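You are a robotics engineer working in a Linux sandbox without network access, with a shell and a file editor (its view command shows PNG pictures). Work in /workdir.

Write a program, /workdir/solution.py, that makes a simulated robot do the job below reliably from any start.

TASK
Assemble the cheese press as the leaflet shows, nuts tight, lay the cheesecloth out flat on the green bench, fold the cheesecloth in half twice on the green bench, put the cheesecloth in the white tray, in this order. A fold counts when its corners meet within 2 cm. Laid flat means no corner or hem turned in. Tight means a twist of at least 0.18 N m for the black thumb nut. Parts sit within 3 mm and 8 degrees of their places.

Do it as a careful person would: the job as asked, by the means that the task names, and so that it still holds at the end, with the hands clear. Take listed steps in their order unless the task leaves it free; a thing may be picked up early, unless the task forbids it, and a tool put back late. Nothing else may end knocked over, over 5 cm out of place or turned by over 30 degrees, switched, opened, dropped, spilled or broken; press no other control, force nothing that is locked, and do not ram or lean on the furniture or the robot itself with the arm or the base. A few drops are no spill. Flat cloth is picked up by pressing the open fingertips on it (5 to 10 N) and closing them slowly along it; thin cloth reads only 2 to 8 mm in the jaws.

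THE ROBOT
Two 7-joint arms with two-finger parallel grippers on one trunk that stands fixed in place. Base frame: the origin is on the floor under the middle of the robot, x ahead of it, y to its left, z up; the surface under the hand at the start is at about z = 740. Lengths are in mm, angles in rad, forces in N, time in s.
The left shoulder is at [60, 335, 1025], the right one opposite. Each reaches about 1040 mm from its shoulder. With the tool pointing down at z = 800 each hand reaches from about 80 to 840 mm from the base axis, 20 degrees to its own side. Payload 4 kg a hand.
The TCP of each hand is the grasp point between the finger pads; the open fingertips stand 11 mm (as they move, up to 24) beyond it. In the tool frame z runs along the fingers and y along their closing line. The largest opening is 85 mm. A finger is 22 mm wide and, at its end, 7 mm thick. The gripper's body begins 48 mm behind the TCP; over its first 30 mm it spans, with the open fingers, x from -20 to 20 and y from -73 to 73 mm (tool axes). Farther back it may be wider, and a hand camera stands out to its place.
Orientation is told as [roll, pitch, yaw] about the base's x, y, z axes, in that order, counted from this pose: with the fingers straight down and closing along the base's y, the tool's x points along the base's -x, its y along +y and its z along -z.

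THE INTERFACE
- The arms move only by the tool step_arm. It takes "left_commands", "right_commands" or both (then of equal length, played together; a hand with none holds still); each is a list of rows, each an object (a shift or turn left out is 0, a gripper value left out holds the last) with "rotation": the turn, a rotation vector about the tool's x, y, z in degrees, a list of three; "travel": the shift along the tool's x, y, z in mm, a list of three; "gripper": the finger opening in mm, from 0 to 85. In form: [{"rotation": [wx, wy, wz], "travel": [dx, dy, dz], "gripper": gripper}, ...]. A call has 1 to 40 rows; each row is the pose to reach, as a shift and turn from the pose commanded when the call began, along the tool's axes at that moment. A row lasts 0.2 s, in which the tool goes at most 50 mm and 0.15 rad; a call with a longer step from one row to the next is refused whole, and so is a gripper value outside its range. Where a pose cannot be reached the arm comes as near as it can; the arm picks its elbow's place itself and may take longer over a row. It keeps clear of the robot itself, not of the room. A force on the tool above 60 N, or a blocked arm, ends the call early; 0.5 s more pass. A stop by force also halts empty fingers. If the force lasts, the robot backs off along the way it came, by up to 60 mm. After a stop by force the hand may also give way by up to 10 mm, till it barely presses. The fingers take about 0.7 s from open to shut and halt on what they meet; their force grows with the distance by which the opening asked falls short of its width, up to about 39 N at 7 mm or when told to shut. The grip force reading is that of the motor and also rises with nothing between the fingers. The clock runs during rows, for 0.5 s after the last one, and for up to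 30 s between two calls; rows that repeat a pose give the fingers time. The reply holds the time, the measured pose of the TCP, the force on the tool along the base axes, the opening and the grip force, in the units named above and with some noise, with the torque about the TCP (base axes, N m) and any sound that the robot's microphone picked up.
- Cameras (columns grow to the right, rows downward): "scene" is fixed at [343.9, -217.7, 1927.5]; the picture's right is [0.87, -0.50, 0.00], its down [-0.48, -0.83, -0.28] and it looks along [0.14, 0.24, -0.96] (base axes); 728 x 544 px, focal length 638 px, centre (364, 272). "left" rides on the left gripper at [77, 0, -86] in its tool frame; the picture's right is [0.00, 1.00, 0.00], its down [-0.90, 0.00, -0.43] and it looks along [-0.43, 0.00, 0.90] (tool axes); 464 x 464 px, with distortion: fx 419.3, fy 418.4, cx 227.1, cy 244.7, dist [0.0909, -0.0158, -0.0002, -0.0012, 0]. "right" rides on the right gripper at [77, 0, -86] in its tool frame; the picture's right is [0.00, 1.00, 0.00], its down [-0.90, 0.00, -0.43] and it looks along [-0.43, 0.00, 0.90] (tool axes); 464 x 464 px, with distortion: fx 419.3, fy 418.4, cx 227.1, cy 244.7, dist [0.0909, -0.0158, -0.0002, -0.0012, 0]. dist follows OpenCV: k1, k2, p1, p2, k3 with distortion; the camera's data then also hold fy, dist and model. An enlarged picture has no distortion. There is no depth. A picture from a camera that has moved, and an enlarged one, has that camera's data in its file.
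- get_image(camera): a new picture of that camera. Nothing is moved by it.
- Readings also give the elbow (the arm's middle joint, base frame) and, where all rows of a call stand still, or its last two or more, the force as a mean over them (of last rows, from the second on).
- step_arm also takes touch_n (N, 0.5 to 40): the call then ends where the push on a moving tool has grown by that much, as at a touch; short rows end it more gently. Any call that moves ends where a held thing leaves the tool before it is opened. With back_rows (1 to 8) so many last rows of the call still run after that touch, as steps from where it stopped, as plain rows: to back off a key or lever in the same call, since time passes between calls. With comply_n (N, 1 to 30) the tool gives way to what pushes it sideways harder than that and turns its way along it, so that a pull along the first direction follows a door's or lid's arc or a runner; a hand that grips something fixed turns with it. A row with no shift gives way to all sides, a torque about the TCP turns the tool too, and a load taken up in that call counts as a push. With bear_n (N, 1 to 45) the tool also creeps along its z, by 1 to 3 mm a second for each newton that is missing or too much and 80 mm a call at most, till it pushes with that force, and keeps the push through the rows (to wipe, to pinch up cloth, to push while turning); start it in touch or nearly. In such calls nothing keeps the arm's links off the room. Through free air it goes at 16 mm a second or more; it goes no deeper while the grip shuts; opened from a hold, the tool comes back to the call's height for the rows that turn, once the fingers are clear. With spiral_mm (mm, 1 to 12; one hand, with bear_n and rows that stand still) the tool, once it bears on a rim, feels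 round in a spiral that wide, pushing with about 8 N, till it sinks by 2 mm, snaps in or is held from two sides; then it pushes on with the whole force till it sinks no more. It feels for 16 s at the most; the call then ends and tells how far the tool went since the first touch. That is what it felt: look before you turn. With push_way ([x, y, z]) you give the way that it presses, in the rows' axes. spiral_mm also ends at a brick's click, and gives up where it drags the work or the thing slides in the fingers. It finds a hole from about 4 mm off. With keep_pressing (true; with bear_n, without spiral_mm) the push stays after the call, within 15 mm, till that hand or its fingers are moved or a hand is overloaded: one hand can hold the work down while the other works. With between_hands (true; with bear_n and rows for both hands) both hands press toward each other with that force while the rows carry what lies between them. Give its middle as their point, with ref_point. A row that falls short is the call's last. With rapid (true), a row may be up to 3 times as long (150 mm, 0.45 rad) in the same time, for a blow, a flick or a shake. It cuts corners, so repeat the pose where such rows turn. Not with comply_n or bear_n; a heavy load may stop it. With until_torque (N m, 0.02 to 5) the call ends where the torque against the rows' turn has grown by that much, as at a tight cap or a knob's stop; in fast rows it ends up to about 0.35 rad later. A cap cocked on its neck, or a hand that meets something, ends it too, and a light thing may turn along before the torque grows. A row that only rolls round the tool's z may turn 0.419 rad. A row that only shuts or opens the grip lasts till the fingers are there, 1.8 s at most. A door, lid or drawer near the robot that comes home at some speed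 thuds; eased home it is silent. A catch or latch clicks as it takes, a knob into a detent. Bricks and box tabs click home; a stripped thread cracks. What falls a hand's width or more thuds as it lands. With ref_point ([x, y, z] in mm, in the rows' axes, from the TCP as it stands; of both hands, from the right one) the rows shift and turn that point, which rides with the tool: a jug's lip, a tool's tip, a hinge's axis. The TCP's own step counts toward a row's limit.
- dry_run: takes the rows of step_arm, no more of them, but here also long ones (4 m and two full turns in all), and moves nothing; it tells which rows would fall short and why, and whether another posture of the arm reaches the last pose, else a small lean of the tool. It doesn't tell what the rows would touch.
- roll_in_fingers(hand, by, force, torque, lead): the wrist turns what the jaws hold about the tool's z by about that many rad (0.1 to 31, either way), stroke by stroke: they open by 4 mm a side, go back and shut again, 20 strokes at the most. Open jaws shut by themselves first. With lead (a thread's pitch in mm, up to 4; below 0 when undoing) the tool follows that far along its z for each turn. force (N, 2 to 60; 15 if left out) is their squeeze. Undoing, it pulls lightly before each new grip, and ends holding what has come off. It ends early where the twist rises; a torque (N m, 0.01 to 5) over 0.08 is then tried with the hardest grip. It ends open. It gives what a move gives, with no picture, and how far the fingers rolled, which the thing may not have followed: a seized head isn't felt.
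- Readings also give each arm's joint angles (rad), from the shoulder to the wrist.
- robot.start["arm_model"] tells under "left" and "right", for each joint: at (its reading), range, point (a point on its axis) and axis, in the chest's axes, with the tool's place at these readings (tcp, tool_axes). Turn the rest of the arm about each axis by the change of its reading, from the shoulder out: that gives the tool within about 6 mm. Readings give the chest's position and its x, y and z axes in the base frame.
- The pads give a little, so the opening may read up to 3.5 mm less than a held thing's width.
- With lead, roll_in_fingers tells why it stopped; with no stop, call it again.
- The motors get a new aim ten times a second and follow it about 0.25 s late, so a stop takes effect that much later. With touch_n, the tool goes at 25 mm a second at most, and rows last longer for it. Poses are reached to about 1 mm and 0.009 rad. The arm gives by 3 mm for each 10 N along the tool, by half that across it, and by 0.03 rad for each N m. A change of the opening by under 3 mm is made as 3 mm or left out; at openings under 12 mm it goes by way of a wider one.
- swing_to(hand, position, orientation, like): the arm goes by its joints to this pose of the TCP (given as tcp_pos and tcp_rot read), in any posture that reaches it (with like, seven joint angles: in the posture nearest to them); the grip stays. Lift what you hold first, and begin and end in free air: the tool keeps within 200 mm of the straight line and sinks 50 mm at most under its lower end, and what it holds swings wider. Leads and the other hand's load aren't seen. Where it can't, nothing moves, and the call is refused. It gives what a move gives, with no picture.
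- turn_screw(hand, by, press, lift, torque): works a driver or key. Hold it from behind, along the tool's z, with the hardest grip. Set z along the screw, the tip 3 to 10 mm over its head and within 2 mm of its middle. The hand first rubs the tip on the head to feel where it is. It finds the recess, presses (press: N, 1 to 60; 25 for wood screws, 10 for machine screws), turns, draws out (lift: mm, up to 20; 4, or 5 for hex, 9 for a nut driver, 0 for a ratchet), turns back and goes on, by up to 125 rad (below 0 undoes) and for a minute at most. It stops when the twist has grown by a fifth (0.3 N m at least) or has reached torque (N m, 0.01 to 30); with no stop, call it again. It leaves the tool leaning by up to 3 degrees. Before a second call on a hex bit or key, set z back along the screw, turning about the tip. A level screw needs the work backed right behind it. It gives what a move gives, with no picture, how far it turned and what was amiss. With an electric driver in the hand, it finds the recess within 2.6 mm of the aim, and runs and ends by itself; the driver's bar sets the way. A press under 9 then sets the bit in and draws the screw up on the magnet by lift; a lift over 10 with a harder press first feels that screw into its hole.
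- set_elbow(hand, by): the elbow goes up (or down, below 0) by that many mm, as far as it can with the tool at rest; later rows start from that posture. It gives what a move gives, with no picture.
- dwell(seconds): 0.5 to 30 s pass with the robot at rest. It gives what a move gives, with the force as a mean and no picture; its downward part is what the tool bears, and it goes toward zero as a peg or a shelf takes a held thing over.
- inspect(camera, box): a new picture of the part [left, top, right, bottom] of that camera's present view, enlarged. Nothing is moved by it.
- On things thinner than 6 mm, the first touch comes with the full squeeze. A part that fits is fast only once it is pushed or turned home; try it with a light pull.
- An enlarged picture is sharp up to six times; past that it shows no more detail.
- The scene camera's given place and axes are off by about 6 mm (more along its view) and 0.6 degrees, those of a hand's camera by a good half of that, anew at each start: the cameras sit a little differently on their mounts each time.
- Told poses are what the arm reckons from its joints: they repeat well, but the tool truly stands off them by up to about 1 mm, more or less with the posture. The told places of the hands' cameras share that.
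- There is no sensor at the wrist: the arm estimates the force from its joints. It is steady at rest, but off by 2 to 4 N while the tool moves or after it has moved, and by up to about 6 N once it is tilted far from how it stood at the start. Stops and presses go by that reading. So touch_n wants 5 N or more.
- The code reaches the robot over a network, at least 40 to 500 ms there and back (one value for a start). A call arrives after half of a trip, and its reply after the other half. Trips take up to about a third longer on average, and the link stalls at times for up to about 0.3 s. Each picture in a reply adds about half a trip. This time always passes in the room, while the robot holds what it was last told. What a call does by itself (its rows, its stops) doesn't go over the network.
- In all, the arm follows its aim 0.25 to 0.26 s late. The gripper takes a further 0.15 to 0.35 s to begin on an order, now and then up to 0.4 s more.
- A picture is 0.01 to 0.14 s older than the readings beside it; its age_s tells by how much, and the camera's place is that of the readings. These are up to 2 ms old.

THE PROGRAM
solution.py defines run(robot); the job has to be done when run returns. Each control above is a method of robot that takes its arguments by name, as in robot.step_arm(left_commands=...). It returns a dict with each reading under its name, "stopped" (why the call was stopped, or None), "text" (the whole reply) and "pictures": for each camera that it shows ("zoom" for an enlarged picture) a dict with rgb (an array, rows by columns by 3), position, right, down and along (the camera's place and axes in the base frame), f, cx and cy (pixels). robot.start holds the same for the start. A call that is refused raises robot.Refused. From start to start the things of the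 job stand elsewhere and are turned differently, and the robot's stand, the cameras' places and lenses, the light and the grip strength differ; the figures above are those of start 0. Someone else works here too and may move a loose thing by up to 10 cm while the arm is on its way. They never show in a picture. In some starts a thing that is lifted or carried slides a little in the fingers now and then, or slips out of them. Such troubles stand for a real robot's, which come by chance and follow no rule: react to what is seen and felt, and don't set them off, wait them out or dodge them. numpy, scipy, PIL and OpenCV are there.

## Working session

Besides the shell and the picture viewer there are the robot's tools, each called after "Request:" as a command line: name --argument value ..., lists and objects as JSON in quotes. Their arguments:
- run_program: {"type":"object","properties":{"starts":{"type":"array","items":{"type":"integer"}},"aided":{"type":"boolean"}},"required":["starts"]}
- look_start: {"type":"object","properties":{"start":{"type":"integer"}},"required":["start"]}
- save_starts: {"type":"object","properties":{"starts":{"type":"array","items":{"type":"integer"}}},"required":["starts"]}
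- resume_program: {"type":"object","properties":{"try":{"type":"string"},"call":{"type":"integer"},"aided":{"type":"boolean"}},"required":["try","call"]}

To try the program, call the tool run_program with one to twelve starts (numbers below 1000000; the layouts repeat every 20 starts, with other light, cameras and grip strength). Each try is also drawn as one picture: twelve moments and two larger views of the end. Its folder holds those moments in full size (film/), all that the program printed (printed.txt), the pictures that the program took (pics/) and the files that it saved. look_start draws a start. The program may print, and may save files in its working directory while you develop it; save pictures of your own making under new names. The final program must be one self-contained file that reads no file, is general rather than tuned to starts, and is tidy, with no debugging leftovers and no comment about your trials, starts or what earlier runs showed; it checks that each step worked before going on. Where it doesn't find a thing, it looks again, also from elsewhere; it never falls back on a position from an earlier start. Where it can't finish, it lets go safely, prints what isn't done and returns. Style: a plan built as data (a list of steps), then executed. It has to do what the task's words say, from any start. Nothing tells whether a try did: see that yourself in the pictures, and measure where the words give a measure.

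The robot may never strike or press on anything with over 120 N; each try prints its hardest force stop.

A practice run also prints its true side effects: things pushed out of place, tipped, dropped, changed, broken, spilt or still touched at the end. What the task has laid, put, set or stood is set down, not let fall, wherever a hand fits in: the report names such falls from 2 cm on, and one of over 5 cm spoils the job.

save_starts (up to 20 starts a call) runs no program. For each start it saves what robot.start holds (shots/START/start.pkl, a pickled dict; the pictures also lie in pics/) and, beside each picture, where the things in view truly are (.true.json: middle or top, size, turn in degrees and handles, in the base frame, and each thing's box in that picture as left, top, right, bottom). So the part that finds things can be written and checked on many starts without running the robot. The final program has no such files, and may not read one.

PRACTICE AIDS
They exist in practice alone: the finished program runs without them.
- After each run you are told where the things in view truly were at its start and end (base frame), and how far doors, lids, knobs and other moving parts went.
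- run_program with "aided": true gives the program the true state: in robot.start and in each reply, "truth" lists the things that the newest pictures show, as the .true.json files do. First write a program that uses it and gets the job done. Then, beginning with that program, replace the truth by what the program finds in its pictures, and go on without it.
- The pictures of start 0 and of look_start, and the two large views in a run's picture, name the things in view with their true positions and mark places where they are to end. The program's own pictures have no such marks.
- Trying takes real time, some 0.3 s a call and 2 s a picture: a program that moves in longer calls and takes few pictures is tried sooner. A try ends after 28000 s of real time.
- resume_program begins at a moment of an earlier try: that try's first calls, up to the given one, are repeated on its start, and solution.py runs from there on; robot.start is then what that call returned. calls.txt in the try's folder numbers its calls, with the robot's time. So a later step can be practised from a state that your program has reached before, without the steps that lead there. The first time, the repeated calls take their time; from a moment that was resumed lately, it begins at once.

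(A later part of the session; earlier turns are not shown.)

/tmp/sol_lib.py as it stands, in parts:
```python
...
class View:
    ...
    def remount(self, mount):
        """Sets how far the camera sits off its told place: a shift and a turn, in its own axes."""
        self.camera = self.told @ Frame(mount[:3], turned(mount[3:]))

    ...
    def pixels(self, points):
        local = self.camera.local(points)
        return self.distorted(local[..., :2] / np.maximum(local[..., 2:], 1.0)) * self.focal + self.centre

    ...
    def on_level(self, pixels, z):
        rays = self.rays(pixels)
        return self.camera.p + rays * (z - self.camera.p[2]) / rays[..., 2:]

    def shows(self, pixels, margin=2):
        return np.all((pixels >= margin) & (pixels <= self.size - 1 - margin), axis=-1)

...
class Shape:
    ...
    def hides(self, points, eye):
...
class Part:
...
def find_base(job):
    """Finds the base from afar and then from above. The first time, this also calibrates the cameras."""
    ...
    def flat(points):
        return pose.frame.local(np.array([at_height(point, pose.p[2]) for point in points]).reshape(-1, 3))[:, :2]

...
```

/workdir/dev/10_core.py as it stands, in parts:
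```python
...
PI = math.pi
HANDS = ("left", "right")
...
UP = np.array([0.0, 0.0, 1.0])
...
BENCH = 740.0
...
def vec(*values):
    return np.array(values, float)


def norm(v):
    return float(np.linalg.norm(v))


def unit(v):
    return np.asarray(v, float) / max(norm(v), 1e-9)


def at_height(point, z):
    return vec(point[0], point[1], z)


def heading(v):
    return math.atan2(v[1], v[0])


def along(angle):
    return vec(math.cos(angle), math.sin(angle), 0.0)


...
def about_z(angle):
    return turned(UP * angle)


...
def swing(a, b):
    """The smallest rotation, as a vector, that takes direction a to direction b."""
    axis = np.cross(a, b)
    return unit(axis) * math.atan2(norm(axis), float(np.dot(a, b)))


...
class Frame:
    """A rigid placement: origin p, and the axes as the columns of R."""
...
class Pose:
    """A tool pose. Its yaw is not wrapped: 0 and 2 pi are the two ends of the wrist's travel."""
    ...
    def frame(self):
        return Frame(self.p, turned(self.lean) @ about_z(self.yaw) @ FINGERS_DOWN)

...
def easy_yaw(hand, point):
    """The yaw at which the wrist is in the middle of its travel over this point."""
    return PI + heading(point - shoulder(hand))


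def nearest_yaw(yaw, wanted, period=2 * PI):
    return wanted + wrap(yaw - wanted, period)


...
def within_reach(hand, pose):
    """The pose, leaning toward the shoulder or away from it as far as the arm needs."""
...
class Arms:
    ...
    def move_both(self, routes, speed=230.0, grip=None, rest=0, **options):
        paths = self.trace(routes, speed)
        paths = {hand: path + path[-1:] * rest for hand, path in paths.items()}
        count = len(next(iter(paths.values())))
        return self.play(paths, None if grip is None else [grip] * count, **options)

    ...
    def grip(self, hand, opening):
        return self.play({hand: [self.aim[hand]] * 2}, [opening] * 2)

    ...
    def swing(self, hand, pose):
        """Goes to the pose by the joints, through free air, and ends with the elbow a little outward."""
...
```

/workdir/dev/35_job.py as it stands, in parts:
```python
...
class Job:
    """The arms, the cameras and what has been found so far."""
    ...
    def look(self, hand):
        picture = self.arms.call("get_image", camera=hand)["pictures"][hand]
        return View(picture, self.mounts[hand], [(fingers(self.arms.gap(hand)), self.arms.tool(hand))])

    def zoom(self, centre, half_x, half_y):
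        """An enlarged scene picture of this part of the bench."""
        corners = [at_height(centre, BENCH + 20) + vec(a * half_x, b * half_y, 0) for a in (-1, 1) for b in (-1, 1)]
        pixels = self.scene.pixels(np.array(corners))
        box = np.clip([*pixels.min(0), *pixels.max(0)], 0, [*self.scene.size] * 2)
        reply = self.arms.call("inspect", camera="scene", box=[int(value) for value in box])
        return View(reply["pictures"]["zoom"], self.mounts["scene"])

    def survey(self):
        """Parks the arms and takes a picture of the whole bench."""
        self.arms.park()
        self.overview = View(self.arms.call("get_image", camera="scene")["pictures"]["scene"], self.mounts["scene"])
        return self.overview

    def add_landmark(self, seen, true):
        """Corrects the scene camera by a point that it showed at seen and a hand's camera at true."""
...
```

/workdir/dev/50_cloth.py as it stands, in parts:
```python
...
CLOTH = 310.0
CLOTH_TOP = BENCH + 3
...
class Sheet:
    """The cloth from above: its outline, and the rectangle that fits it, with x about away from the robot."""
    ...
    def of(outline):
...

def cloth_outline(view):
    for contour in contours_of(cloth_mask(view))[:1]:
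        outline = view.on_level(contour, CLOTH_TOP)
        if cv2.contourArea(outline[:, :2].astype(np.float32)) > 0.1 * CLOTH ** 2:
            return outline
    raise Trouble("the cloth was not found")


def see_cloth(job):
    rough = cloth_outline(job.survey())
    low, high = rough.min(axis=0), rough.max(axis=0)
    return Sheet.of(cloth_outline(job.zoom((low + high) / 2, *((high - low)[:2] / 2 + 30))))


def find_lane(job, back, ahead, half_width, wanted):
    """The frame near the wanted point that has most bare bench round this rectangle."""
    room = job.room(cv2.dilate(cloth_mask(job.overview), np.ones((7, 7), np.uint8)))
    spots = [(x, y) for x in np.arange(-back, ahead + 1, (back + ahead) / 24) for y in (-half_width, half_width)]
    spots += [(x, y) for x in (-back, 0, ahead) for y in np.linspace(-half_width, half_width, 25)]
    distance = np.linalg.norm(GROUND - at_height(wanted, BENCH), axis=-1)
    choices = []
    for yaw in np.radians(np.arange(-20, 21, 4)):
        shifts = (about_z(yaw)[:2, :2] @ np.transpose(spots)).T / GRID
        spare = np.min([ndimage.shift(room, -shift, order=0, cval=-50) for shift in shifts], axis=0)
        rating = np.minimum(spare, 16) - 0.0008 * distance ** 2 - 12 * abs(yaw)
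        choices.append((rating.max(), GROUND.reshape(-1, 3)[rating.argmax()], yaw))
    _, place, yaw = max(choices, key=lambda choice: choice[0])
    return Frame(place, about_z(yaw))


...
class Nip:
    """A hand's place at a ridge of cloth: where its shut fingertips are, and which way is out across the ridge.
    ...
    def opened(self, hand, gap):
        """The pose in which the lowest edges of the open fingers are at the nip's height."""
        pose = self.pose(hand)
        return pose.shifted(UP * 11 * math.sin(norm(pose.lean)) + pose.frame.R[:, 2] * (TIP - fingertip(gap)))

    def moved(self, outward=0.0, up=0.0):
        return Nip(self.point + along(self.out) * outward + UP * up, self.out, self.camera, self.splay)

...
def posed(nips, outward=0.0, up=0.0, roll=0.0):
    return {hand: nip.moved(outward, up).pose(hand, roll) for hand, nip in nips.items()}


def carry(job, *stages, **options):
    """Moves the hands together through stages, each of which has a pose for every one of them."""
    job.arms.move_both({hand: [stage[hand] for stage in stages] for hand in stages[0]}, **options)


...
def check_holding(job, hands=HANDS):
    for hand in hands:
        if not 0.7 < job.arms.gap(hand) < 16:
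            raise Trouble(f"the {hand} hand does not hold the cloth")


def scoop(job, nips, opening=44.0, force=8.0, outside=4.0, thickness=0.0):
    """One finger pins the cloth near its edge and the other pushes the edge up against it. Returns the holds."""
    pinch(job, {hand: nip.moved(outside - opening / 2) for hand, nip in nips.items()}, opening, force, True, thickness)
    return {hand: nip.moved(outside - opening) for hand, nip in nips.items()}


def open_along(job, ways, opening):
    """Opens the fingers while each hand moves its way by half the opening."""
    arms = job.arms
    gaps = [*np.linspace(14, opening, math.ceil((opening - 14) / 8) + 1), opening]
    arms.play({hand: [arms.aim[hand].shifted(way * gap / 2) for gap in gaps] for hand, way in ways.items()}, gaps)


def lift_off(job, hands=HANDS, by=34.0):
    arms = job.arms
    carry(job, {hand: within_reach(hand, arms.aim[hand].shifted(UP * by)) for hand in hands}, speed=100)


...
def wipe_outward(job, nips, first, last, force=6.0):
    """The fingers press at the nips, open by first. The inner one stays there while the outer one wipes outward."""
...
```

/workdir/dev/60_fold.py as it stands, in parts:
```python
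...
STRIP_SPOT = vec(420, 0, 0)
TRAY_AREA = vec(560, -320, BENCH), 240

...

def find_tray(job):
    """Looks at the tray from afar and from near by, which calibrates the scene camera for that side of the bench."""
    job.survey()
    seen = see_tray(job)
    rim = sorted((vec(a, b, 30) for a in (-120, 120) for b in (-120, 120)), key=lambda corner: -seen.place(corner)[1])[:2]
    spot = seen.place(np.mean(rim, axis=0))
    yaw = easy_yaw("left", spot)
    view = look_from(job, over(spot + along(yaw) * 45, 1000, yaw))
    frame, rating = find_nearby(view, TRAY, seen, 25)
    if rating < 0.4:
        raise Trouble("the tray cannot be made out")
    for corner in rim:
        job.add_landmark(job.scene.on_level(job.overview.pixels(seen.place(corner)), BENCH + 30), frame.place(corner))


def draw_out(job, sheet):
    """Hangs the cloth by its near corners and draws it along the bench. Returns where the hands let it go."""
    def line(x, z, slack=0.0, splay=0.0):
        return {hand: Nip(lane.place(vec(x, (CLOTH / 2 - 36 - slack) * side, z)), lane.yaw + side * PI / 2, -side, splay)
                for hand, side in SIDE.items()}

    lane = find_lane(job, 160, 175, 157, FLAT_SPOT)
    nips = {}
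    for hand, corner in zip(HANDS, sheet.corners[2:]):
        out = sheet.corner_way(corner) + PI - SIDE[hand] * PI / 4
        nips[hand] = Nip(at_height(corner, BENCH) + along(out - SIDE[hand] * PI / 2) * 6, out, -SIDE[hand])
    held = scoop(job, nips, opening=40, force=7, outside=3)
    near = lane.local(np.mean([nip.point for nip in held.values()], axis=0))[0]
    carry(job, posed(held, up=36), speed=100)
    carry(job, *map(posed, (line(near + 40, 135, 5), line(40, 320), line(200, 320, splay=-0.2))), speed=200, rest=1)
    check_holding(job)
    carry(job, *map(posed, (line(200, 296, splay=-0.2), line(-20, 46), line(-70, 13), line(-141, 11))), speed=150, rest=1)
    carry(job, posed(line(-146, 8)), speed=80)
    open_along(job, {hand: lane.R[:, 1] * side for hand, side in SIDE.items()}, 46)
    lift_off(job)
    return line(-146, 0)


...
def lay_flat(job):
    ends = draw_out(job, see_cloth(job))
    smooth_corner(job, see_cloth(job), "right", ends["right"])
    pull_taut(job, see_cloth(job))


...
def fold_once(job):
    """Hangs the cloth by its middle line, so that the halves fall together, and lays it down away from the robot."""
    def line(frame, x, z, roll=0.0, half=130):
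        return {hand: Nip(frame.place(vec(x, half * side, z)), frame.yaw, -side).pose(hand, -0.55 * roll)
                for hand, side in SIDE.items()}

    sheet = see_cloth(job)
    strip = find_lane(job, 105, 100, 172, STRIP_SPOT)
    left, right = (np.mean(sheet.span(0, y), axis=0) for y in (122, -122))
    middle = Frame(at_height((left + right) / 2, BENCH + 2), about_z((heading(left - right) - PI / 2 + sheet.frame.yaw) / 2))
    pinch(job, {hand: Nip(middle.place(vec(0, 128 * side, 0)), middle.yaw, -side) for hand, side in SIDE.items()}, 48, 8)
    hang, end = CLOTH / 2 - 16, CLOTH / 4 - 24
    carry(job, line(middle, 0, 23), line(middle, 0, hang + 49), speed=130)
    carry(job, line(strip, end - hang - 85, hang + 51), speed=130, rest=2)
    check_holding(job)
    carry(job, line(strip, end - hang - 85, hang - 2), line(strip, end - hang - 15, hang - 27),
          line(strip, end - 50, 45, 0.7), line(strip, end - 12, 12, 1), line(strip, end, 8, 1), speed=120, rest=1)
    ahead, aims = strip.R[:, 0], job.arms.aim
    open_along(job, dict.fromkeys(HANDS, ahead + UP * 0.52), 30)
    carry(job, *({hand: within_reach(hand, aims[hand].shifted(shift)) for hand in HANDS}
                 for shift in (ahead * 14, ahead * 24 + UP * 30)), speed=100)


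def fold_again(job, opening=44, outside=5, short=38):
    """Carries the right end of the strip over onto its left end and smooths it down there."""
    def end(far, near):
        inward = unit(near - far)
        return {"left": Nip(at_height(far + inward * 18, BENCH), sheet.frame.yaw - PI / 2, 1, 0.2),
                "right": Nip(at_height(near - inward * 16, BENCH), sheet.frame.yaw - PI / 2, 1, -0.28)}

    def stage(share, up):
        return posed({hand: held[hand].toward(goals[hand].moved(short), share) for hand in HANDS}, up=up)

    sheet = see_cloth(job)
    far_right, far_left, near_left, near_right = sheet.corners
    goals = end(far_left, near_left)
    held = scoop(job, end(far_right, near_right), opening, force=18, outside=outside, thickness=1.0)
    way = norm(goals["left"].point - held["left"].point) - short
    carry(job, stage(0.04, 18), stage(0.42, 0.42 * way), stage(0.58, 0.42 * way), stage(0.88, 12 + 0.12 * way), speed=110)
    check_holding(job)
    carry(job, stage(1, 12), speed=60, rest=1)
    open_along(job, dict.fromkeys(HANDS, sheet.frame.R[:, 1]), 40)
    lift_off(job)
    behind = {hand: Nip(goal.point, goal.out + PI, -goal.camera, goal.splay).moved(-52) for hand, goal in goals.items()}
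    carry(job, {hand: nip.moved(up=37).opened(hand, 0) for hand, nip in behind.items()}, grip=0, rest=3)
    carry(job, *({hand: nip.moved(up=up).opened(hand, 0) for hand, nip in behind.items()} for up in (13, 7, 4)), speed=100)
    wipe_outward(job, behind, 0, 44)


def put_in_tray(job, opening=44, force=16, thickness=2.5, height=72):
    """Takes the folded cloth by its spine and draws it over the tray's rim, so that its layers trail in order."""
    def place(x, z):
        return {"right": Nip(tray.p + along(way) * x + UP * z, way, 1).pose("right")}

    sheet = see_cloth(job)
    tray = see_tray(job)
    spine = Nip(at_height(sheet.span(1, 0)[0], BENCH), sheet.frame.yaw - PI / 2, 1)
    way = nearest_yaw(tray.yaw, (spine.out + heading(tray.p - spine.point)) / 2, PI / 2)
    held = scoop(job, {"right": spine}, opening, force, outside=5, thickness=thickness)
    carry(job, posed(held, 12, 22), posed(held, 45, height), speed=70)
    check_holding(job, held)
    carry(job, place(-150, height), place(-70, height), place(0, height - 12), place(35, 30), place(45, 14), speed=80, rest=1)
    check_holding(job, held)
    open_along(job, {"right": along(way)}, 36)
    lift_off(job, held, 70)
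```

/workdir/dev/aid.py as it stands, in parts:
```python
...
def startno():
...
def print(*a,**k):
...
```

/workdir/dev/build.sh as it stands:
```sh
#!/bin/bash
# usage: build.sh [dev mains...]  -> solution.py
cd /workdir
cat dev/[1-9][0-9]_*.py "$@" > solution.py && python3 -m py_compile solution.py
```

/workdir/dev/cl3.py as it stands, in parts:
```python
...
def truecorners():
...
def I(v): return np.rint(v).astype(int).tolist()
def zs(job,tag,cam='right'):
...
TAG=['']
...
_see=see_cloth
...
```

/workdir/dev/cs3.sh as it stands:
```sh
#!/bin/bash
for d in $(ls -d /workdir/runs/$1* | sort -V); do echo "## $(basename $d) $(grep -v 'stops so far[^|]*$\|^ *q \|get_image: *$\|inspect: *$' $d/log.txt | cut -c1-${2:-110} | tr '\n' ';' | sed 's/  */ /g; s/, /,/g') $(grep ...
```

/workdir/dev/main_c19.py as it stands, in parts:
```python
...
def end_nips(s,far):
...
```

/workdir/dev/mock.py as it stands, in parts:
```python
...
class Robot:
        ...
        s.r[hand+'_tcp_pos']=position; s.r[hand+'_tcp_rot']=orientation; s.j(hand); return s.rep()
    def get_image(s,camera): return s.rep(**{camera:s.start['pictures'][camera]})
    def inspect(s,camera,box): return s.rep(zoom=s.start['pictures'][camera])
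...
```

View /workdir/v/a.png

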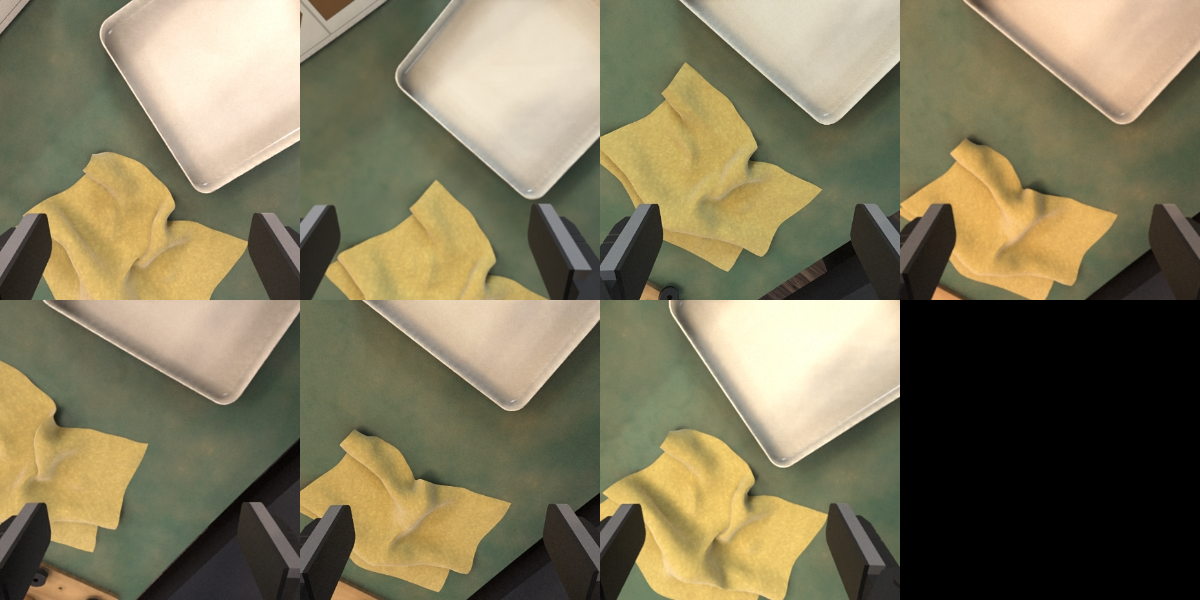

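```bash
cd /workdir; cp dev/60_fold.py dev/old_60_fold.txt; python3 - <<'E'
s=open('dev/60_fold.py').read()
a=s.index('def find_tray'); b=s.index('def draw_out')
s=s[:a]+s[b:]
s=s.replace("ends = draw_out(job, see_cloth(job))","ends = draw_out(job, see_cloth(job, closely=True))")
s=s.replace('''    sheet = see_cloth(job)
    strip = find_lane''','''    sheet = see_cloth(job, closely=True)
    strip = find_lane''')
a=s.index('def fold_again'); b=s.index('def put_in_tray')
s=s[:a]+'''def end_nips(far, near, out):
    """The places for both hands at the end of the strip that has these corners."""
    inward = unit(near - far)
    return {"left": Nip(at_height(far + inward * 18, BENCH), out, -1, 0.2),
            "right": Nip(at_height(near - inward * 16, BENCH), out, -1, -0.28)}


def sight_end(job, lane, far, near):
    """The corners of the strip's free end as the left hand's camera shows them, if that is about where they should be."""
    outline = cloth_outline(job.look("left"), least=0.01)
    local = Frame(far, about_z(heading(far - near))).local(outline)
    end = np.abs(local[:, 1] - 10) < 36
    corner = np.flatnonzero(end)[np.argmax((local[:, 0] + local[:, 1])[end])]
    edge = end & (np.abs(local[:, 0] - local[corner, 0] + 70) < 60) & (local[:, 1] > local[corner, 1] - 22)
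    slope = np.polyfit(local[edge, 0], local[edge, 1], 1)[0] if edge.sum() > 40 else 0.0
    return outline[corner], outline[corner] + about_z(np.clip(slope, -0.12, 0.12)) @ (near - far)


def fold_again(job, flap=30, wipe="w", roll=0.5, drag=40, gap=46):
    """Takes the strip's left end, lays the strip down the other way up, and brings that end back onto the free one.

    So the ridge that the fingers have pinched ends upright, and can be wiped flat.
    """
    def line(y, z):
        return end_nips(*(lane.place(vec(x, y, 0)) for x in (width / 2, -width / 2)), lane.yaw + PI / 2), z

    def at(y, z, roll=0.0):
        return posed(line(y, z)[0], up=z, roll=roll)

    sheet = see_cloth(job)
    width, length = sheet.size
    lane = find_lane(job, 90, 90, 112, STACK_SPOT)
    _, far, near, _ = sheet.corners
    held = scoop(job, end_nips(far, near, sheet.frame.yaw + PI / 2), 44, force=14, outside=5, thickness=1.0)
    hang, end = length - 34, length / 4
    carry(job, posed(held, up=20), posed(held, -10, 150), at(end + drag - 15, hang + 28), speed=170, rest=2)
    check_holding(job)
    carry(job, at(end + drag - 15, hang + 5), at(end + drag - hang + 55, 55), at(end - hang + 14, 46), speed=150)
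    probe(job, "laid")
    carry(job, at(end - hang + 45, 60), at(-end - 20, 0.36 * hang), at(-end + 35, 0.36 * hang), at(end - 80, 52), speed=110, rest=1)
    check_holding(job)
    corners = [lane.place(vec(x, end, 3)) for x in (width / 2, -width / 2)]
    for back, up, lean in ((flap + 16, 26, 0.6 * roll), (flap, 8, roll)):
        corners = sight_end(job, lane, *corners)
        goals = {hand: nip.moved(-flap) for hand, nip in end_nips(*corners, heading(corners[0] - corners[1]) + PI / 2).items()}
        carry(job, posed(goals, flap - back, up, lean), speed=60, rest=1)
    probe(job, "over")
    open_along(job, {hand: along(nip.out) for hand, nip in goals.items()}, gap)
    lift_off(job)
    probe(job, "off")
    if wipe == "w":
        behind = {hand: nip.moved(-16) for hand, nip in goals.items()}
        carry(job, {hand: nip.moved(up=40).opened(hand, 0) for hand, nip in behind.items()}, grip=0, rest=3)
        carry(job, *({hand: nip.moved(up=up).opened(hand, 0) for hand, nip in behind.items()} for up in (16, 10, 7)), speed=100)
        wipe_outward(job, behind, 0, 44)
    if wipe == "s":
        astride = {face: {hand: nip.moved(18 + face - 15) for hand, nip in goals.items()} for face in (8, -9)}
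        carry(job, {hand: nip.moved(up=40).opened(hand, 30) for hand, nip in astride[8].items()}, grip=30, rest=2)
        carry(job, {hand: nip.moved(up=26).opened(hand, 30) for hand, nip in astride[8].items()}, speed=100, rest=1)
        carry(job, *({hand: nip.moved(up=up).opened(hand, 30) for hand, nip in astride[-9].items()} for up in (10, 7)), speed=60)
        wipe_outward(job, astride[-9], 30, 58)


'''+s[b:]
s=s.replace("TRAY_AREA =","STACK_SPOT = vec(430, 40, 0)\nTRAY_AREA =")
open('dev/60_fold.py','w').write(s)
s=open('dev/50_cloth.py').read()
s=s.replace('''def cloth_outline(view):''','''def cloth_outline(view, least=0.1):''').replace("> 0.1 * CLOTH ** 2","> least * CLOTH ** 2")
a=s.index('def see_cloth'); b=s.index('def find_lane')
s=s[:a]+'''def see_cloth(job, closely=False):
    """The cloth as the scene camera shows it. A closer look with the left hand first corrects that camera."""
    rough = cloth_outline(job.survey())
    low, high = rough.min(axis=0), rough.max(axis=0)
    view = job.zoom((low + high) / 2, *((high - low)[:2] / 2 + 30))
    if closely:
        sheet = Sheet.of(cloth_outline(view))
        yaw = nearest_yaw(sheet.frame.yaw, easy_yaw("left", sheet.frame.p), PI / 2)
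        above = Pose(at_height(sheet.frame.p + along(yaw) * 50, 1060), yaw, 0.44 * np.cross(UP, along(yaw)))
        job.arms.swing("left", within_reach("left", above))
        job.arms.grip("left", 0)
        nearby = Sheet(cloth_outline(job.look("left")), sheet.frame, sheet.size)
        for pixel, seen, true in zip(job.scene.pixels(sheet.corners), sheet.corners, nearby.corners):
            if norm(seen - true) < 16:
                job.add_landmark(job.scene.on_level(pixel, CLOTH_TOP), true)
        view.remount(job.mounts["scene"])
    return Sheet.of(cloth_outline(view))


'''+s[b:]
open('dev/50_cloth.py','w').write(s)
s=open('dev/cl3.py').read()
s=s.replace("def see_cloth(job):\n    s=_see(job); K=truecorners();","def see_cloth(job,closely=False):\n    s=_see(job,closely); K=truecorners()\n    if closely: print(' cal',*[I((c-K[np.argmin(np.linalg.norm(K-c,axis=1))])[:2]) for c in s.corners]); zs(job,'near','left'); K=truecorners()\n    pass;")
s+='''
def probe(job,tag):
    zs(job,tag,'left'); K=truecorners(); D=(K-K.mean(0))@LANE[0].R
    if tag=='laid': print(' laid',*[I(k) for k in LANE[0].local(K)])
    else: print(' ',tag,'x',I(D[:,0]),'y',I(D[:,1]),'z',I(K[:,2]-740))
LANE=[None]
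_fl=find_lane
def find_lane(*a):
    LANE[0]=_fl(*a); return LANE[0]
_se=sight_end
def sight_end(job,lane,far,near):
    r=_se(job,lane,far,near); K=truecorners(); zs(job,'sight','left')
    print(' se',I((r[0]-far)@lane.R)[:2],I((r[1]-near)@lane.R)[:2],'K0',I((K[0]-r[1])@lane.R)[:2],'K3',I((K[3]-r[1])@lane.R)[:2]); return r
'''
open('dev/cl3.py','w').write(s)
E
cat > dev/main_d2.py <<'E'
def run(robot):
    job=Job(robot); g=job.arms; n=startno(); v=VAR.get(n,{})
    print('V',v)
    try:
        if 'mock' not in os.getcwd(): find_base(job)
        lay_flat(job)
        TAG[0]='F0'; fold_once(job)
        TAG[0]='F1'; fold_again(job,**v)
        TAG[0]='F2'; put_in_tray(job)
        TAG[0]='T'; see_cloth(job)
    except Trouble as t:
        print('TROUBLE',t); g.move_both({h:[g.aim[h]]*3 for h in HANDS},grip=40); job.survey()
VAR={22:dict(wipe='w'),25:dict(wipe='s'),26:dict(wipe='w'),32:dict(wipe='s'),18:dict(wipe='w'),19:dict(wipe='s'),73:dict(wipe='w',roll=.7)}
E
dev/build.sh dev/aid.py dev/cl3.py dev/main_d2.py && python3 dev/mock.py 22 25; cat /tmp/mock_start25/log.txt
```

```text
22 calls 11   #11 get_image:
25 calls 11   #11 get_image:
  #1 get_image: 
V {'wipe': 's'}
  #2 swing_to: 
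  #3 swing_to: 
  #4 get_image: 
  #5 inspect: 
  #6 swing_to: 
  #7 step_arm: 
  #8 get_image: 
TROUBLE the cloth was not found
  #9 step_arm: 
  #10 swing_to: 
  #11 get_image: 
```

```bash
cd /workdir; sed -i "s/return s.rep(\*\*{camera:s.start\['pictures'\]\[camera\]})/return s.rep(**{camera:s.start['pictures']['scene']})/" dev/mock.py
python3 - <<'E'
s=open('dev/60_fold.py').read()
s=s.replace("""    corner = np.flatnonzero(end)""","""    if end.sum() < 40:
        return far, near
    corner = np.flatnonzero(end)""")
open('dev/60_fold.py','w').write(s)
E
dev/build.sh dev/aid.py dev/cl3.py dev/main_d2.py && python3 dev/mock.py 22 25; grep -v '#' /tmp/mock_start25/log.txt
```

```text
22 calls 101 T [245, 206] SPREAD 342/342 x [129, 140, -153, -116] y [-89, 96, 105, -112] z [1, 1, 1, 1]
25 calls 102 T [245, 206] SPREAD 342/342 x [129, 140, -153, -116] y [-89, 96, 105, -112] z [1, 1, 1, 1]
V {'wipe': 's'}
 cal [11, 16] [6, 7] [18, 9] [8, 17]
 b [[-11, 25]] [[13, -15]]
 g 3.0 3.0
 g 3.0 3.0
 e -9 0
 cal [11, 16] [6, 7] [18, 9] [8, 17]
F0 [245, 206] K [132, -115, -2] [143, 71, -2] [-149, 79, -2] [-113, -138, -2] open 0.57
 b [] []
 g 3.0 3.0
 g 3.0 3.0
F1 [245, 206] miss [245, 23, 0] [292, -8, 0]
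 b [[-13, -12]] []
 g 3.0 3.0
 g 3.0 3.0
 laid [144, -124, 1] [168, 60, 1] [-123, 89, 1] [-102, -130, 1]
 g 3.0 3.0
 se [52, 15] [54, 45] K0 [213, -220] K3 [-33, -226]
 se [0, 0] [5, 29] K0 [207, -249] K3 [-39, -255]
  over x [122, 146, -145, -124] y [-98, 86, 115, -104] z [1, 1, 1, 1]
  off x [122, 146, -145, -124] y [-98, 86, 115, -104] z [1, 1, 1, 1]
F2 [245, 206] SPREAD 342/342 x [129, 140, -153, -116] y [-89, 96, 105, -112] z [1, 1, 1, 1]
 b []
 g 3.0
 g 3.0
 g 3.0
T [245, 206] SPREAD 342/342 x [129, 140, -153, -116] y [-89, 96, 105, -112] z [1, 1, 1, 1]
```

```bash
cd /workdir; python3 - <<'E'
s=open('dev/60_fold.py').read()
s=s.replace("""    outline = cloth_outline(job.look("left"), least=0.01)
""","""    view = job.look("left")
    outline = cloth_outline(view, least=0.01)
    shape, tool = view.blockers[0]
    outline = outline[view.shows(view.pixels(outline), 3) & ~shape.hides(tool.local(outline), tool.local(view.camera.p))]
""")
open('dev/60_fold.py','w').write(s)
E
dev/build.sh dev/aid.py dev/cl3.py dev/main_d2.py && python3 dev/mock.py 22 25
```

```text
22 calls 101 T [245, 206] SPREAD 342/342 x [129, 140, -153, -116] y [-89, 96, 105, -112] z [1, 1, 1, 1]
25 calls 102 T [245, 206] SPREAD 342/342 x [129, 140, -153, -116] y [-89, 96, 105, -112] z [1, 1, 1, 1]
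```

Request:
run_program --starts '[22,25,26,32,18,19,73]' --aided true

```text
start 22: the program ran to its end; ended at 68 s after 22 calls; force stops 0; side effects: none; picture: runs/057_start22/film.png
truly, at the start (base frame, mm): cheese press base middle [597.0, 275.0, 810.0], turned -96.0 degrees; cheese hoop middle [385.0, 418.0, 775.0], turned 34.0 degrees; wooden follower middle [393.0, 289.0, 784.0], turned -93.0 degrees; press bar middle [286.0, 355.0, 766.0], turned -93.0 degrees; black thumb nut middle [317.0, 185.0, 757.0], turned 146.0 degrees; black thumb nut middle [443.0, 214.0, 757.0], turned 1.0 degrees; cheesecloth middle [451.0, 38.0, 749.0], its own corners [[574.0, -84.0, 741.0], [598.0, 100.0, 741.0], [307.0, 129.0, 741.0], [328.0, -90.0, 741.0]], 57% lying open; green bench top [613.0, -120.0, 740.0], turned -90.0 degrees; cloth tray top [566.0, -282.0, 744.0], turned -106.0 degrees; press parts board middle [354.0, 316.0, 748.0], turned -93.0 degrees; white tray middle [566.0, -282.0, 755.0], turned -106.0 degrees
truly, at the end (base frame, mm): cheese press base middle [597.0, 275.0, 810.0], turned -96.0 degrees; cheese hoop middle [385.0, 418.0, 775.0], turned 34.0 degrees; wooden follower middle [393.0, 289.0, 784.0], turned -93.0 degrees; press bar middle [286.0, 355.0, 766.0], turned -93.0 degrees; black thumb nut middle [317.0, 185.0, 757.0], turned 146.0 degrees; black thumb nut middle [443.0, 214.0, 757.0], turned 1.0 degrees; cheesecloth middle [451.0, 38.0, 749.0], its own corners [[574.0, -84.0, 741.0], [598.0, 100.0, 741.0], [307.0, 129.0, 741.0], [328.0, -90.0, 741.0]], 57% lying open; green bench top [613.0, -120.0, 740.0], turned -90.0 degrees; cloth tray top [566.0, -282.0, 744.0], turned -106.0 degrees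; brown shorts middle [611.0, -582.0, 772.0], its own corners (two of the hem, then the upper outer ends) [[568.0, -543.0, 741.0], [588.0, -649.0, 741.0], [616.0, -661.0, 763.0], [525.0, -550.0, 741.0]], the middle of its top edge [625.0, -662.0, 791.0], 21% lying open; press parts board middle [354.0, 316.0, 748.0], turned -93.0 degrees

start 25: the program ran to its end; ended at 279 s after 122 calls; force stops 0; side effects: none; picture: runs/057_start25/film.png
truly, at the start (base frame, mm): cheese press base middle [585.0, 391.0, 810.0], turned 58.0 degrees; cheese hoop middle [376.0, 476.0, 775.0], turned -125.0 degrees; wooden follower middle [365.0, 340.0, 784.0], turned -63.0 degrees; press bar middle [250.0, 421.0, 755.0], turned 87.0 degrees; black thumb nut middle [412.0, 258.0, 757.0], turned -5.0 degrees; black thumb nut middle [280.0, 274.0, 758.0], turned 130.0 degrees; cheesecloth middle [446.0, 37.0, 751.0], its own corners [[536.0, -100.0, 741.0], [606.0, 76.0, 741.0], [325.0, 157.0, 741.0], [305.0, -64.0, 741.0]], 57% lying open; green bench top [613.0, -70.0, 740.0], turned -90.0 degrees; cloth tray top [532.0, -245.0, 744.0], turned -118.0 degrees; white tray middle [532.0, -245.0, 755.0], turned -118.0 degrees; press parts board middle [359.0, 368.0, 748.0], turned -90.0 degrees; cheese press leaflet middle [880.0, 5.0, 873.0], turned -87.0 degrees
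truly, at the end (base frame, mm): cheese press base middle [585.0, 391.0, 810.0], turned 58.0 degrees; cheese hoop middle [376.0, 476.0, 775.0], turned -125.0 degrees; wooden follower middle [365.0, 340.0, 784.0], turned -63.0 degrees; press bar middle [250.0, 421.0, 755.0], turned 87.0 degrees; black thumb nut middle [412.0, 258.0, 757.0], turned -5.0 degrees; black thumb nut middle [280.0, 274.0, 758.0], turned 130.0 degrees; cheesecloth middle [541.0, -248.0, 754.0], its own corners [[595.0, -126.0, 760.0], [582.0, -300.0, 748.0], [471.0, -194.0, 769.0], [441.0, -183.0, 761.0]], 29% lying open; green bench top [613.0, -70.0, 740.0], turned -90.0 degrees; cloth tray top [538.0, -247.0, 744.0], turned -120.0 degrees; brown shorts middle [611.0, -532.0, 772.0], its own corners (two of the hem, then the upper outer ends) [[568.0, -493.0, 741.0], [588.0, -599.0, 741.0], [616.0, -611.0, 763.0], [525.0, -500.0, 741.0]], the middle of its top edge [625.0, -612.0, 791.0], 21% lying open; press parts board middle [359.0, 368.0, 748.0], turned -90.0 degrees

start 26: the program ran to its end; ended at 268 s after 119 calls; force stops 0; side effects: none; picture: runs/057_start26/film.png
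truly, at the start (base frame, mm): cheese press base middle [635.0, 329.0, 810.0], turned 163.0 degrees; cheese hoop middle [440.0, 410.0, 775.0], turned -90.0 degrees; wooden follower middle [440.0, 300.0, 784.0], turned -90.0 degrees; press bar middle [292.0, 408.0, 755.0], turned 90.0 degrees; black thumb nut middle [341.0, 179.0, 750.0], turned -99.0 degrees; black thumb nut middle [363.0, 243.0, 757.0], turned -157.0 degrees; cheesecloth middle [522.0, -5.0, 749.0], its own corners [[639.0, -109.0, 741.0], [669.0, 60.0, 741.0], [385.0, 95.0, 741.0], [389.0, -127.0, 741.0]], 57% lying open; green bench top [663.0, -120.0, 740.0], turned -90.0 degrees; cloth tray top [576.0, -262.0, 744.0], turned -93.0 degrees; white tray middle [576.0, -262.0, 755.0], turned -93.0 degrees; press parts board middle [400.0, 325.0, 748.0], turned -90.0 degrees
truly, at the end (base frame, mm): cheese press base middle [635.0, 329.0, 810.0], turned 163.0 degrees; cheese hoop middle [440.0, 410.0, 775.0], turned -90.0 degrees; wooden follower middle [440.0, 300.0, 784.0], turned -90.0 degrees; press bar middle [292.0, 408.0, 755.0], turned 90.0 degrees; black thumb nut middle [341.0, 179.0, 750.0], turned -99.0 degrees; black thumb nut middle [363.0, 243.0, 757.0], turned -157.0 degrees; cheesecloth middle [607.0, -276.0, 749.0], its own corners [[546.0, -172.0, 745.0], [560.0, -206.0, 747.0], [557.0, -207.0, 747.0], [544.0, -188.0, 746.0]], 27% lying open; green bench top [663.0, -120.0, 740.0], turned -90.0 degrees; cloth tray top [610.0, -275.0, 744.0], turned -100.0 degrees; brown shorts middle [661.0, -582.0, 772.0], its own corners (two of the hem, then the upper outer ends) [[618.0, -543.0, 741.0], [638.0, -650.0, 741.0], [666.0, -661.0, 763.0], [575.0, -550.0, 741.0]], the middle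 of its top edge [674.0, -662.0, 791.0], 21% lying open; press parts board middle [400.0, 325.0, 748.0], turned -90.0 degrees

start 32: the program ran to its end; ended at 291 s after 120 calls; force stops 0; side effects: none; picture: runs/057_start32/film.png
truly, at the start (base frame, mm): cheese press base middle [630.0, 204.0, 810.0], turned -85.0 degrees; cheese hoop middle [436.0, 295.0, 775.0], turned -86.0 degrees; wooden follower middle [408.0, 177.0, 784.0], turned 0.0 degrees; press bar middle [303.0, 100.0, 756.0], turned 94.0 degrees; black thumb nut middle [488.0, 80.0, 757.0], turned 83.0 degrees; black thumb nut middle [500.0, 184.0, 757.0], turned -114.0 degrees; cheesecloth middle [525.0, -115.0, 750.0], its own corners [[632.0, -209.0, 741.0], [678.0, -65.0, 741.0], [391.0, -12.0, 741.0], [388.0, -231.0, 741.0]], 56% lying open; green bench top [663.0, -220.0, 740.0], turned -90.0 degrees; cloth tray top [598.0, -360.0, 744.0], turned -71.0 degrees; press parts board middle [402.0, 207.0, 748.0], turned -86.0 degrees; white tray middle [598.0, -360.0, 755.0], turned -71.0 degrees
truly, at the end (base frame, mm): cheese press base middle [630.0, 204.0, 810.0], turned -85.0 degrees; cheese hoop middle [409.0, 261.0, 775.0], turned -81.0 degrees; wooden follower middle [384.0, 132.0, 784.0], turned 13.0 degrees; press bar middle [278.0, 77.0, 754.0], turned 110.0 degrees; black thumb nut middle [482.0, 62.0, 757.0], turned 91.0 degrees; black thumb nut middle [483.0, 159.0, 753.0], turned -105.0 degrees; cheesecloth middle [589.0, -347.0, 751.0], its own corners [[496.0, -241.0, 777.0], [672.0, -305.0, 747.0], [497.0, -332.0, 748.0], [490.0, -321.0, 756.0]], 32% lying open; green bench top [663.0, -220.0, 740.0], turned -90.0 degrees; cloth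 tray top [598.0, -360.0, 744.0], turned -71.0 degrees; brown shorts middle [661.0, -682.0, 772.0], its own corners (two of the hem, then the upper outer ends) [[618.0, -643.0, 741.0], [638.0, -749.0, 741.0], [666.0, -760.0, 763.0], [575.0, -650.0, 741.0]], the middle of its top edge [675.0, -762.0, 791.0], 21% lying open; white tray middle [598.0, -360.0, 755.0], turned -71.0 degrees

start 18: the program ran to its end; ended at 63 s after 22 calls; force stops 0; side effects: none; picture: runs/057_start18/film.png
truly, at the start (base frame, mm): cheese press base middle [626.0, 271.0, 810.0], turned -68.0 degrees; cheese hoop middle [423.0, 442.0, 775.0], turned 85.0 degrees; wooden follower middle [430.0, 326.0, 784.0], turned 25.0 degrees; press bar middle [314.0, 368.0, 766.0], turned -87.0 degrees; black thumb nut middle [294.0, 229.0, 757.0], turned -166.0 degrees; black thumb nut middle [478.0, 220.0, 757.0], turned -41.0 degrees; cheesecloth middle [527.0, 39.0, 749.0], its own corners [[652.0, -75.0, 741.0], [677.0, 108.0, 741.0], [388.0, 136.0, 741.0], [402.0, -82.0, 741.0]], 59% lying open; green bench top [663.0, -120.0, 740.0], turned -90.0 degrees; cloth tray top [518.0, -263.0, 744.0], turned -105.0 degrees; white tray middle [518.0, -263.0, 755.0], turned -105.0 degrees; press parts board middle [386.0, 336.0, 748.0], turned -87.0 degrees
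truly, at the end (base frame, mm): cheese press base middle [626.0, 271.0, 810.0], turned -68.0 degrees; cheese hoop middle [423.0, 442.0, 775.0], turned 85.0 degrees; wooden follower middle [430.0, 326.0, 784.0], turned 25.0 degrees; press bar middle [314.0, 368.0, 766.0], turned -87.0 degrees; black thumb nut middle [294.0, 229.0, 757.0], turned -166.0 degrees; black thumb nut middle [478.0, 220.0, 757.0], turned -41.0 degrees; cheesecloth middle [527.0, 39.0, 749.0], its own corners [[652.0, -75.0, 741.0], [677.0, 108.0, 741.0], [388.0, 136.0, 741.0], [402.0, -82.0, 741.0]], 59% lying open; green bench top [663.0, -120.0, 740.0], turned -90.0 degrees; cloth tray top [518.0, -263.0, 744.0], turned -105.0 degrees; brown shorts middle [661.0, -582.0, 772.0], its own corners (two of the hem, then the upper outer ends) [[618.0, -543.0, 741.0], [638.0, -649.0, 741.0], [666.0, -660.0, 763.0], [575.0, -550.0, 741.0]], the middle of its top edge [675.0, -662.0, 791.0], 21% lying open; press parts board middle [386.0, 336.0, 748.0], turned -87.0 degrees

start 19: the program ran to its end; ended at 302 s after 120 calls; force stops 0; side effects: none; picture: runs/057_start19/film.png
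truly, at the start (base frame, mm): cheese press base middle [690.0, 213.0, 810.0], turned 25.0 degrees; cheese hoop middle [481.0, 359.0, 775.0], turned -89.0 degrees; wooden follower middle [469.0, 251.0, 784.0], turned 112.0 degrees; press bar middle [372.0, 307.0, 766.0], turned -89.0 degrees; black thumb nut middle [353.0, 156.0, 757.0], turned 155.0 degrees; black thumb nut middle [523.0, 130.0, 750.0], turned -137.0 degrees; cheesecloth middle [559.0, -65.0, 751.0], its own corners [[703.0, -154.0, 741.0], [705.0, 4.0, 741.0], [414.0, 25.0, 741.0], [436.0, -189.0, 741.0]], 57% lying open; green bench top [713.0, -170.0, 740.0], turned -90.0 degrees; cloth tray top [576.0, -362.0, 744.0], turned -113.0 degrees; press parts board middle [443.0, 273.0, 748.0], turned -89.0 degrees; white tray middle [576.0, -362.0, 755.0], turned -113.0 degrees
truly, at the end (base frame, mm): cheese press base middle [690.0, 213.0, 810.0], turned 25.0 degrees; cheese hoop middle [484.0, 329.0, 775.0], turned -89.0 degrees; wooden follower middle [471.0, 219.0, 784.0], turned 111.0 degrees; press bar middle [375.0, 276.0, 766.0], turned -89.0 degrees; black thumb nut middle [354.0, 125.0, 757.0], turned 155.0 degrees; black thumb nut middle [524.0, 97.0, 750.0], turned -135.0 degrees; cheesecloth middle [574.0, -343.0, 749.0], its own corners [[536.0, -219.0, 760.0], [528.0, -307.0, 747.0], [507.0, -286.0, 745.0], [540.0, -231.0, 747.0]], 30% lying open; green bench top [713.0, -170.0, 740.0], turned -90.0 degrees; cloth tray top [576.0, -362.0, 744.0], turned -113.0 degrees; brown shorts middle [711.0, -632.0, 772.0], its own corners (two of the hem, then the upper outer ends) [[668.0, -592.0, 741.0], [688.0, -699.0, 741.0], [716.0, -710.0, 763.0], [625.0, -600.0, 741.0]], the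 middle of its top edge [725.0, -712.0, 791.0], 21% lying open; white tray middle [576.0, -362.0, 755.0], turned -113.0 degrees

start 73: the program ran to its end; ended at 287 s after 119 calls; force stops 0; side effects: none; picture: runs/057_start73/film.png
truly, at the start (base frame, mm): cheese press base middle [640.0, 304.0, 810.0], turned -148.0 degrees; cheese hoop middle [421.0, 391.0, 775.0], turned 24.0 degrees; wooden follower middle [395.0, 248.0, 784.0], turned 89.0 degrees; press bar middle [312.0, 312.0, 766.0], turned -88.0 degrees; black thumb nut middle [290.0, 170.0, 757.0], turned 18.0 degrees; black thumb nut middle [415.0, 147.0, 757.0], turned 173.0 degrees; cheesecloth middle [509.0, -70.0, 751.0], its own corners [[639.0, -145.0, 741.0], [651.0, 20.0, 741.0], [358.0, 10.0, 741.0], [401.0, -207.0, 741.0]], 59% lying open; green bench top [663.0, -170.0, 740.0], turned -90.0 degrees; cloth tray top [595.0, -349.0, 744.0], turned -102.0 degrees; press parts board middle [383.0, 280.0, 748.0], turned -88.0 degrees; white tray middle [595.0, -349.0, 755.0], turned -102.0 degrees
truly, at the end (base frame, mm): cheese press base middle [640.0, 304.0, 810.0], turned -148.0 degrees; cheese hoop middle [420.0, 394.0, 775.0], turned 24.0 degrees; wooden follower middle [395.0, 251.0, 784.0], turned 89.0 degrees; press bar middle [311.0, 314.0, 766.0], turned -88.0 degrees; black thumb nut middle [291.0, 172.0, 757.0], turned 18.0 degrees; black thumb nut middle [416.0, 140.0, 755.0], turned 180.0 degrees; cheesecloth middle [597.0, -352.0, 751.0], its own corners [[616.0, -235.0, 769.0], [640.0, -361.0, 749.0], [492.0, -275.0, 751.0], [496.0, -287.0, 750.0]], 32% lying open; green bench top [663.0, -170.0, 740.0], turned -90.0 degrees; cloth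 tray top [595.0, -349.0, 744.0], turned -102.0 degrees; brown shorts middle [661.0, -632.0, 772.0], its own corners (two of the hem, then the upper outer ends) [[618.0, -593.0, 741.0], [638.0, -699.0, 741.0], [666.0, -710.0, 763.0], [575.0, -600.0, 741.0]], the middle of its top edge [675.0, -712.0, 791.0], 21% lying open; white tray middle [595.0, -349.0, 755.0], turned -102.0 degrees; press parts board middle [383.0, 282.0, 748.0], turned -88.0 degrees
```

```bash
cd /workdir; dev/cs3.sh 057 130
```

```text
## 057_start18 V {'wipe': 'w'}; cal [-3,5] [-5,2] [2,1] [1,3]; b [[-4,8]] [[0,-8]]; !! swing_to was refused: it found no way there; nothing moved;TROUBLE swing_to was refused: it found no way there; nothing moved; 
## 057_start19 V {'wipe': 's'}; cal [-3,0] [-5,0] [1,0] [-1,2]; b [[-2,7]] [[-1,-5]]; g 5.3 5.3; g 2.0 2.0; e 21 16; cal [-3,1] [-3,-1] [2,-1] [0,0];F0 [310,311] K [164,-159,-2] [161,158,-2] [-157,148,-2] [-151,-161,-2] open 1.0; b [] []; g 4.8 5.9; g 2.0 2.0;F1 [156,318] miss [1,-7,-2] [7,-2,0]; b [] [[-6,10],[-4,17]]; g 11.2 9.2; g 10.9 3.6; laid [-91,75,1] [-71,-196,37] [-75,-195,38] [-73,54,1]; g 10.9 3.6; se [-41,-16] [-41,-16] K0 [27,13] K3 [46,-9]; se [-13,9] [-12,-9] K0 [25,44] K3 [54,18]; over x [-10,-6,-12,28] y [47,-34,-35,23] z [-5,2,5,1]; off x [-11,-3,-10,25] y [42,-39,-21,19] z [-13,0,1,1];F2 [150,182] SPREAD 88/90 x [-10,2,-15,23] y [44,-43,-21,20] z [-17,2,-1,1]; b []; g 9.2; g 3.1; g 3.1;T [157,180] SPREAD 88/89 x [-6,16,-11,2] y [42,-43,-31,32] z [20,7,5,7]; 
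## 057_start22 V {'wipe': 'w'}; cal [4,-1] [-4,-1] [-1,-10] [3,-7]; b [[6,3]] [[-10,-7]]; !! swing_to was refused: it found no way there; nothing moved;TROUBLE swing_to was refused: it found no way there; nothing moved; 
## 057_start25 V {'wipe': 's'}; cal [6,3] [-3,-2] [-1,1] [-3,3]; b [[-4,5]] [[0,-3]]; g 1.6 2.4; g 1.6 2.4; e 20 15; cal [-5,0] [-3,-2] [1,0] [-2,3];F0 [311,312] K [166,-156,-2] [163,159,-2] [-156,148,-2] [-149,-165,-2] open 1.0; b [] []; g 4.4 2.0; g 1.6 2.0; !! swing_to was refused: it found no way there; nothing moved;F1 [154,318] miss [-1,-6,-3] [4,-2,0]; b [] [[-7,11],[-5,15]]; g 2.4 2.4; g 1.6 2.0; laid [112,72,1] [62,-83,28] [-69,-195,39] [-63,61,14]; g 1.6 2.0; se [19,-4] [19,-3] K0 [170,-4] K3 [-6,-15]; se [57,-7] [58,-25] K0 [115,19] K3 [-70,6]; over x [95,52,-54,-93] y [49,-68,-5,23] z [1,3,5,13]; off x [92,60,-56,-96] y [49,-73,7,18] z [1,3,27,14];F2 [174,142] SPREAD 193/193 x [81,71,-52,-100] y [72,-64,-11,3] z [1,3,21,14]; b []; g 4.8; g 2.0; g 2.0;T [152,140] SPREAD 183/184 x [81,48,-50,-79] y [66,-105,13,27] z [20,8,29,21]; 
## 057_start26 V {'wipe': 'w'}; cal [11,-5] [-1,1] [1,-1] [0,2]; b [[-2,6]] [[-1,-6]]; g 1.6 1.6; g 1.6 1.6; e 23 20; cal [-1,1] [-2,0] [1,0] [1,1];F0 [312,315] K [161,-155,-2] [162,160,-2] [-157,149,-2] [-152,-164,-2] open 0.99; b [] []; g 4.3 2.0; g 1.6 2.0;F1 [153,320] miss [3,-10,-2] [11,-8,1]; b [] [[-10,4],[-3,15]]; g 5.9 3.6; g 2.0 3.2; laid [-58,82,1] [-52,-196,33] [-75,-196,40] [-60,65,2]; g 2.0 3.2; se [18,-21] [19,-2] K0 [-1,6] K3 [-3,-12]; se [1,-2] [0,-20] K0 [-1,26] K3 [-3,9]; over x [-5,17,-6,-6] y [32,-22,-26,16] z [1,1,6,3]; off x [-7,12,3,-9] y [18,-12,-6,0] z [1,6,4,2];F2 [157,167] SPREAD 34/34 x [-10,12,9,-11] y [17,-9,-8,0] z [1,3,3,2]; b []; g 2.3; g 2.3; g 2.3;T [154,165] SPREAD 37/37 x [-9,10,7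,-8] y [20,-11,-13,4] z [5,7,7,6]; 
## 057_start32 V {'wipe': 's'}; cal [14,-14] [-3,0] [1,-2] [1,-1]; b [[-1,7]] [[-4,-7]]; g 2.4 2.0; g 2.4 2.0; e 23 19; cal [-4,0] [-2,-2] [1,1] [0,0];F0 [310,310] K [153,-157,3] [165,159,-2] [-153,145,-2] [-152,-163,-2] open 0.98; b [] []; g 2.0 4.0; g 2.0 2.0; #72 step_arm: right hand out of reach,approached as far as the arm can: row 4 (row 4: joint 6 at its end (1 is at the shoulder);F1 [156,317] miss [1,-7,-1] [-11,-1,1]; b [] [[-5,15],[-4,4]]; g 1.6 1.6; g 1.6 1.6; laid [0,64,3] [129,-26,2] [-66,-198,33] [-18,47,7]; g 1.6 1.6; se [54,-25] [55,-6] K0 [23,-9] K3 [5,-26]; se [10,-4] [13,14] K0 [18,-24] K3 [-2,-39]; over x [-22,104,-44,-38] y [34,-62,2,26] z [6,1,2,3]; off x [-26,105,-35,-43] y [26,-64,18,22] z [6,2,8,7];F2 [165,150] SPREAD 181/181 x [-24,120,-41,-55] y [23,-38,6,9] z [2,2,7,14]; b []; g 10.8; g 10.0; g 10.4;T [164,168] SPREAD 187/190 x [-15,119,-51,-53] y [71,-60,-12,1] z [37,7,8,16]; 
## 057_start73 V {'wipe': 'w','roll': 0.7}; cal [12,2] [-3,1] [2,-1] [-1,2]; b [[-1,8]] [[-1,-6]]; g 4.0 2.0; g 2.0 2.0; e 23 19; cal [-2,0] [-1,-3] [3,-1] [0,2];F0 [311,311] K [160,-155,-2] [160,160,-2] [-159,144,-2] [-153,-163,-2] open 0.99; b [] []; g 4.8 4.8; g 1.5 2.0;F1 [157,315] miss [2,4,0] [46,2,0]; b [] [[-3,-29],[-4,17]]; g 4.5 6.5; g 1.5 2.0; laid [124,99,1] [104,-58,10] [-69,-193,39] [-26,61,11]; g 2.0 2.0; se [20,-15] [21,4] K0 [182,18] K3 [32,-22]; se [53,0] [52,-19] K0 [128,38] K3 [-21,-3]; over x [81,67,-81,-67] y [71,-79,-9,17] z [1,4,6,11]; off x [82,72,-87,-66] y [68,-81,0,14] z [1,3,1,6];F2 [169,168] SPREAD 185/185 x [63,87,-82,-67] y [76,-70,5,-11] z [1,2,1,4]; b []; g 7.5; g 3.5; g 4.5;T [189,160] SPREAD 171/171 x [60,72,-67,-64] y [49,-79,21,9] z [29,9,11,10]; 
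```

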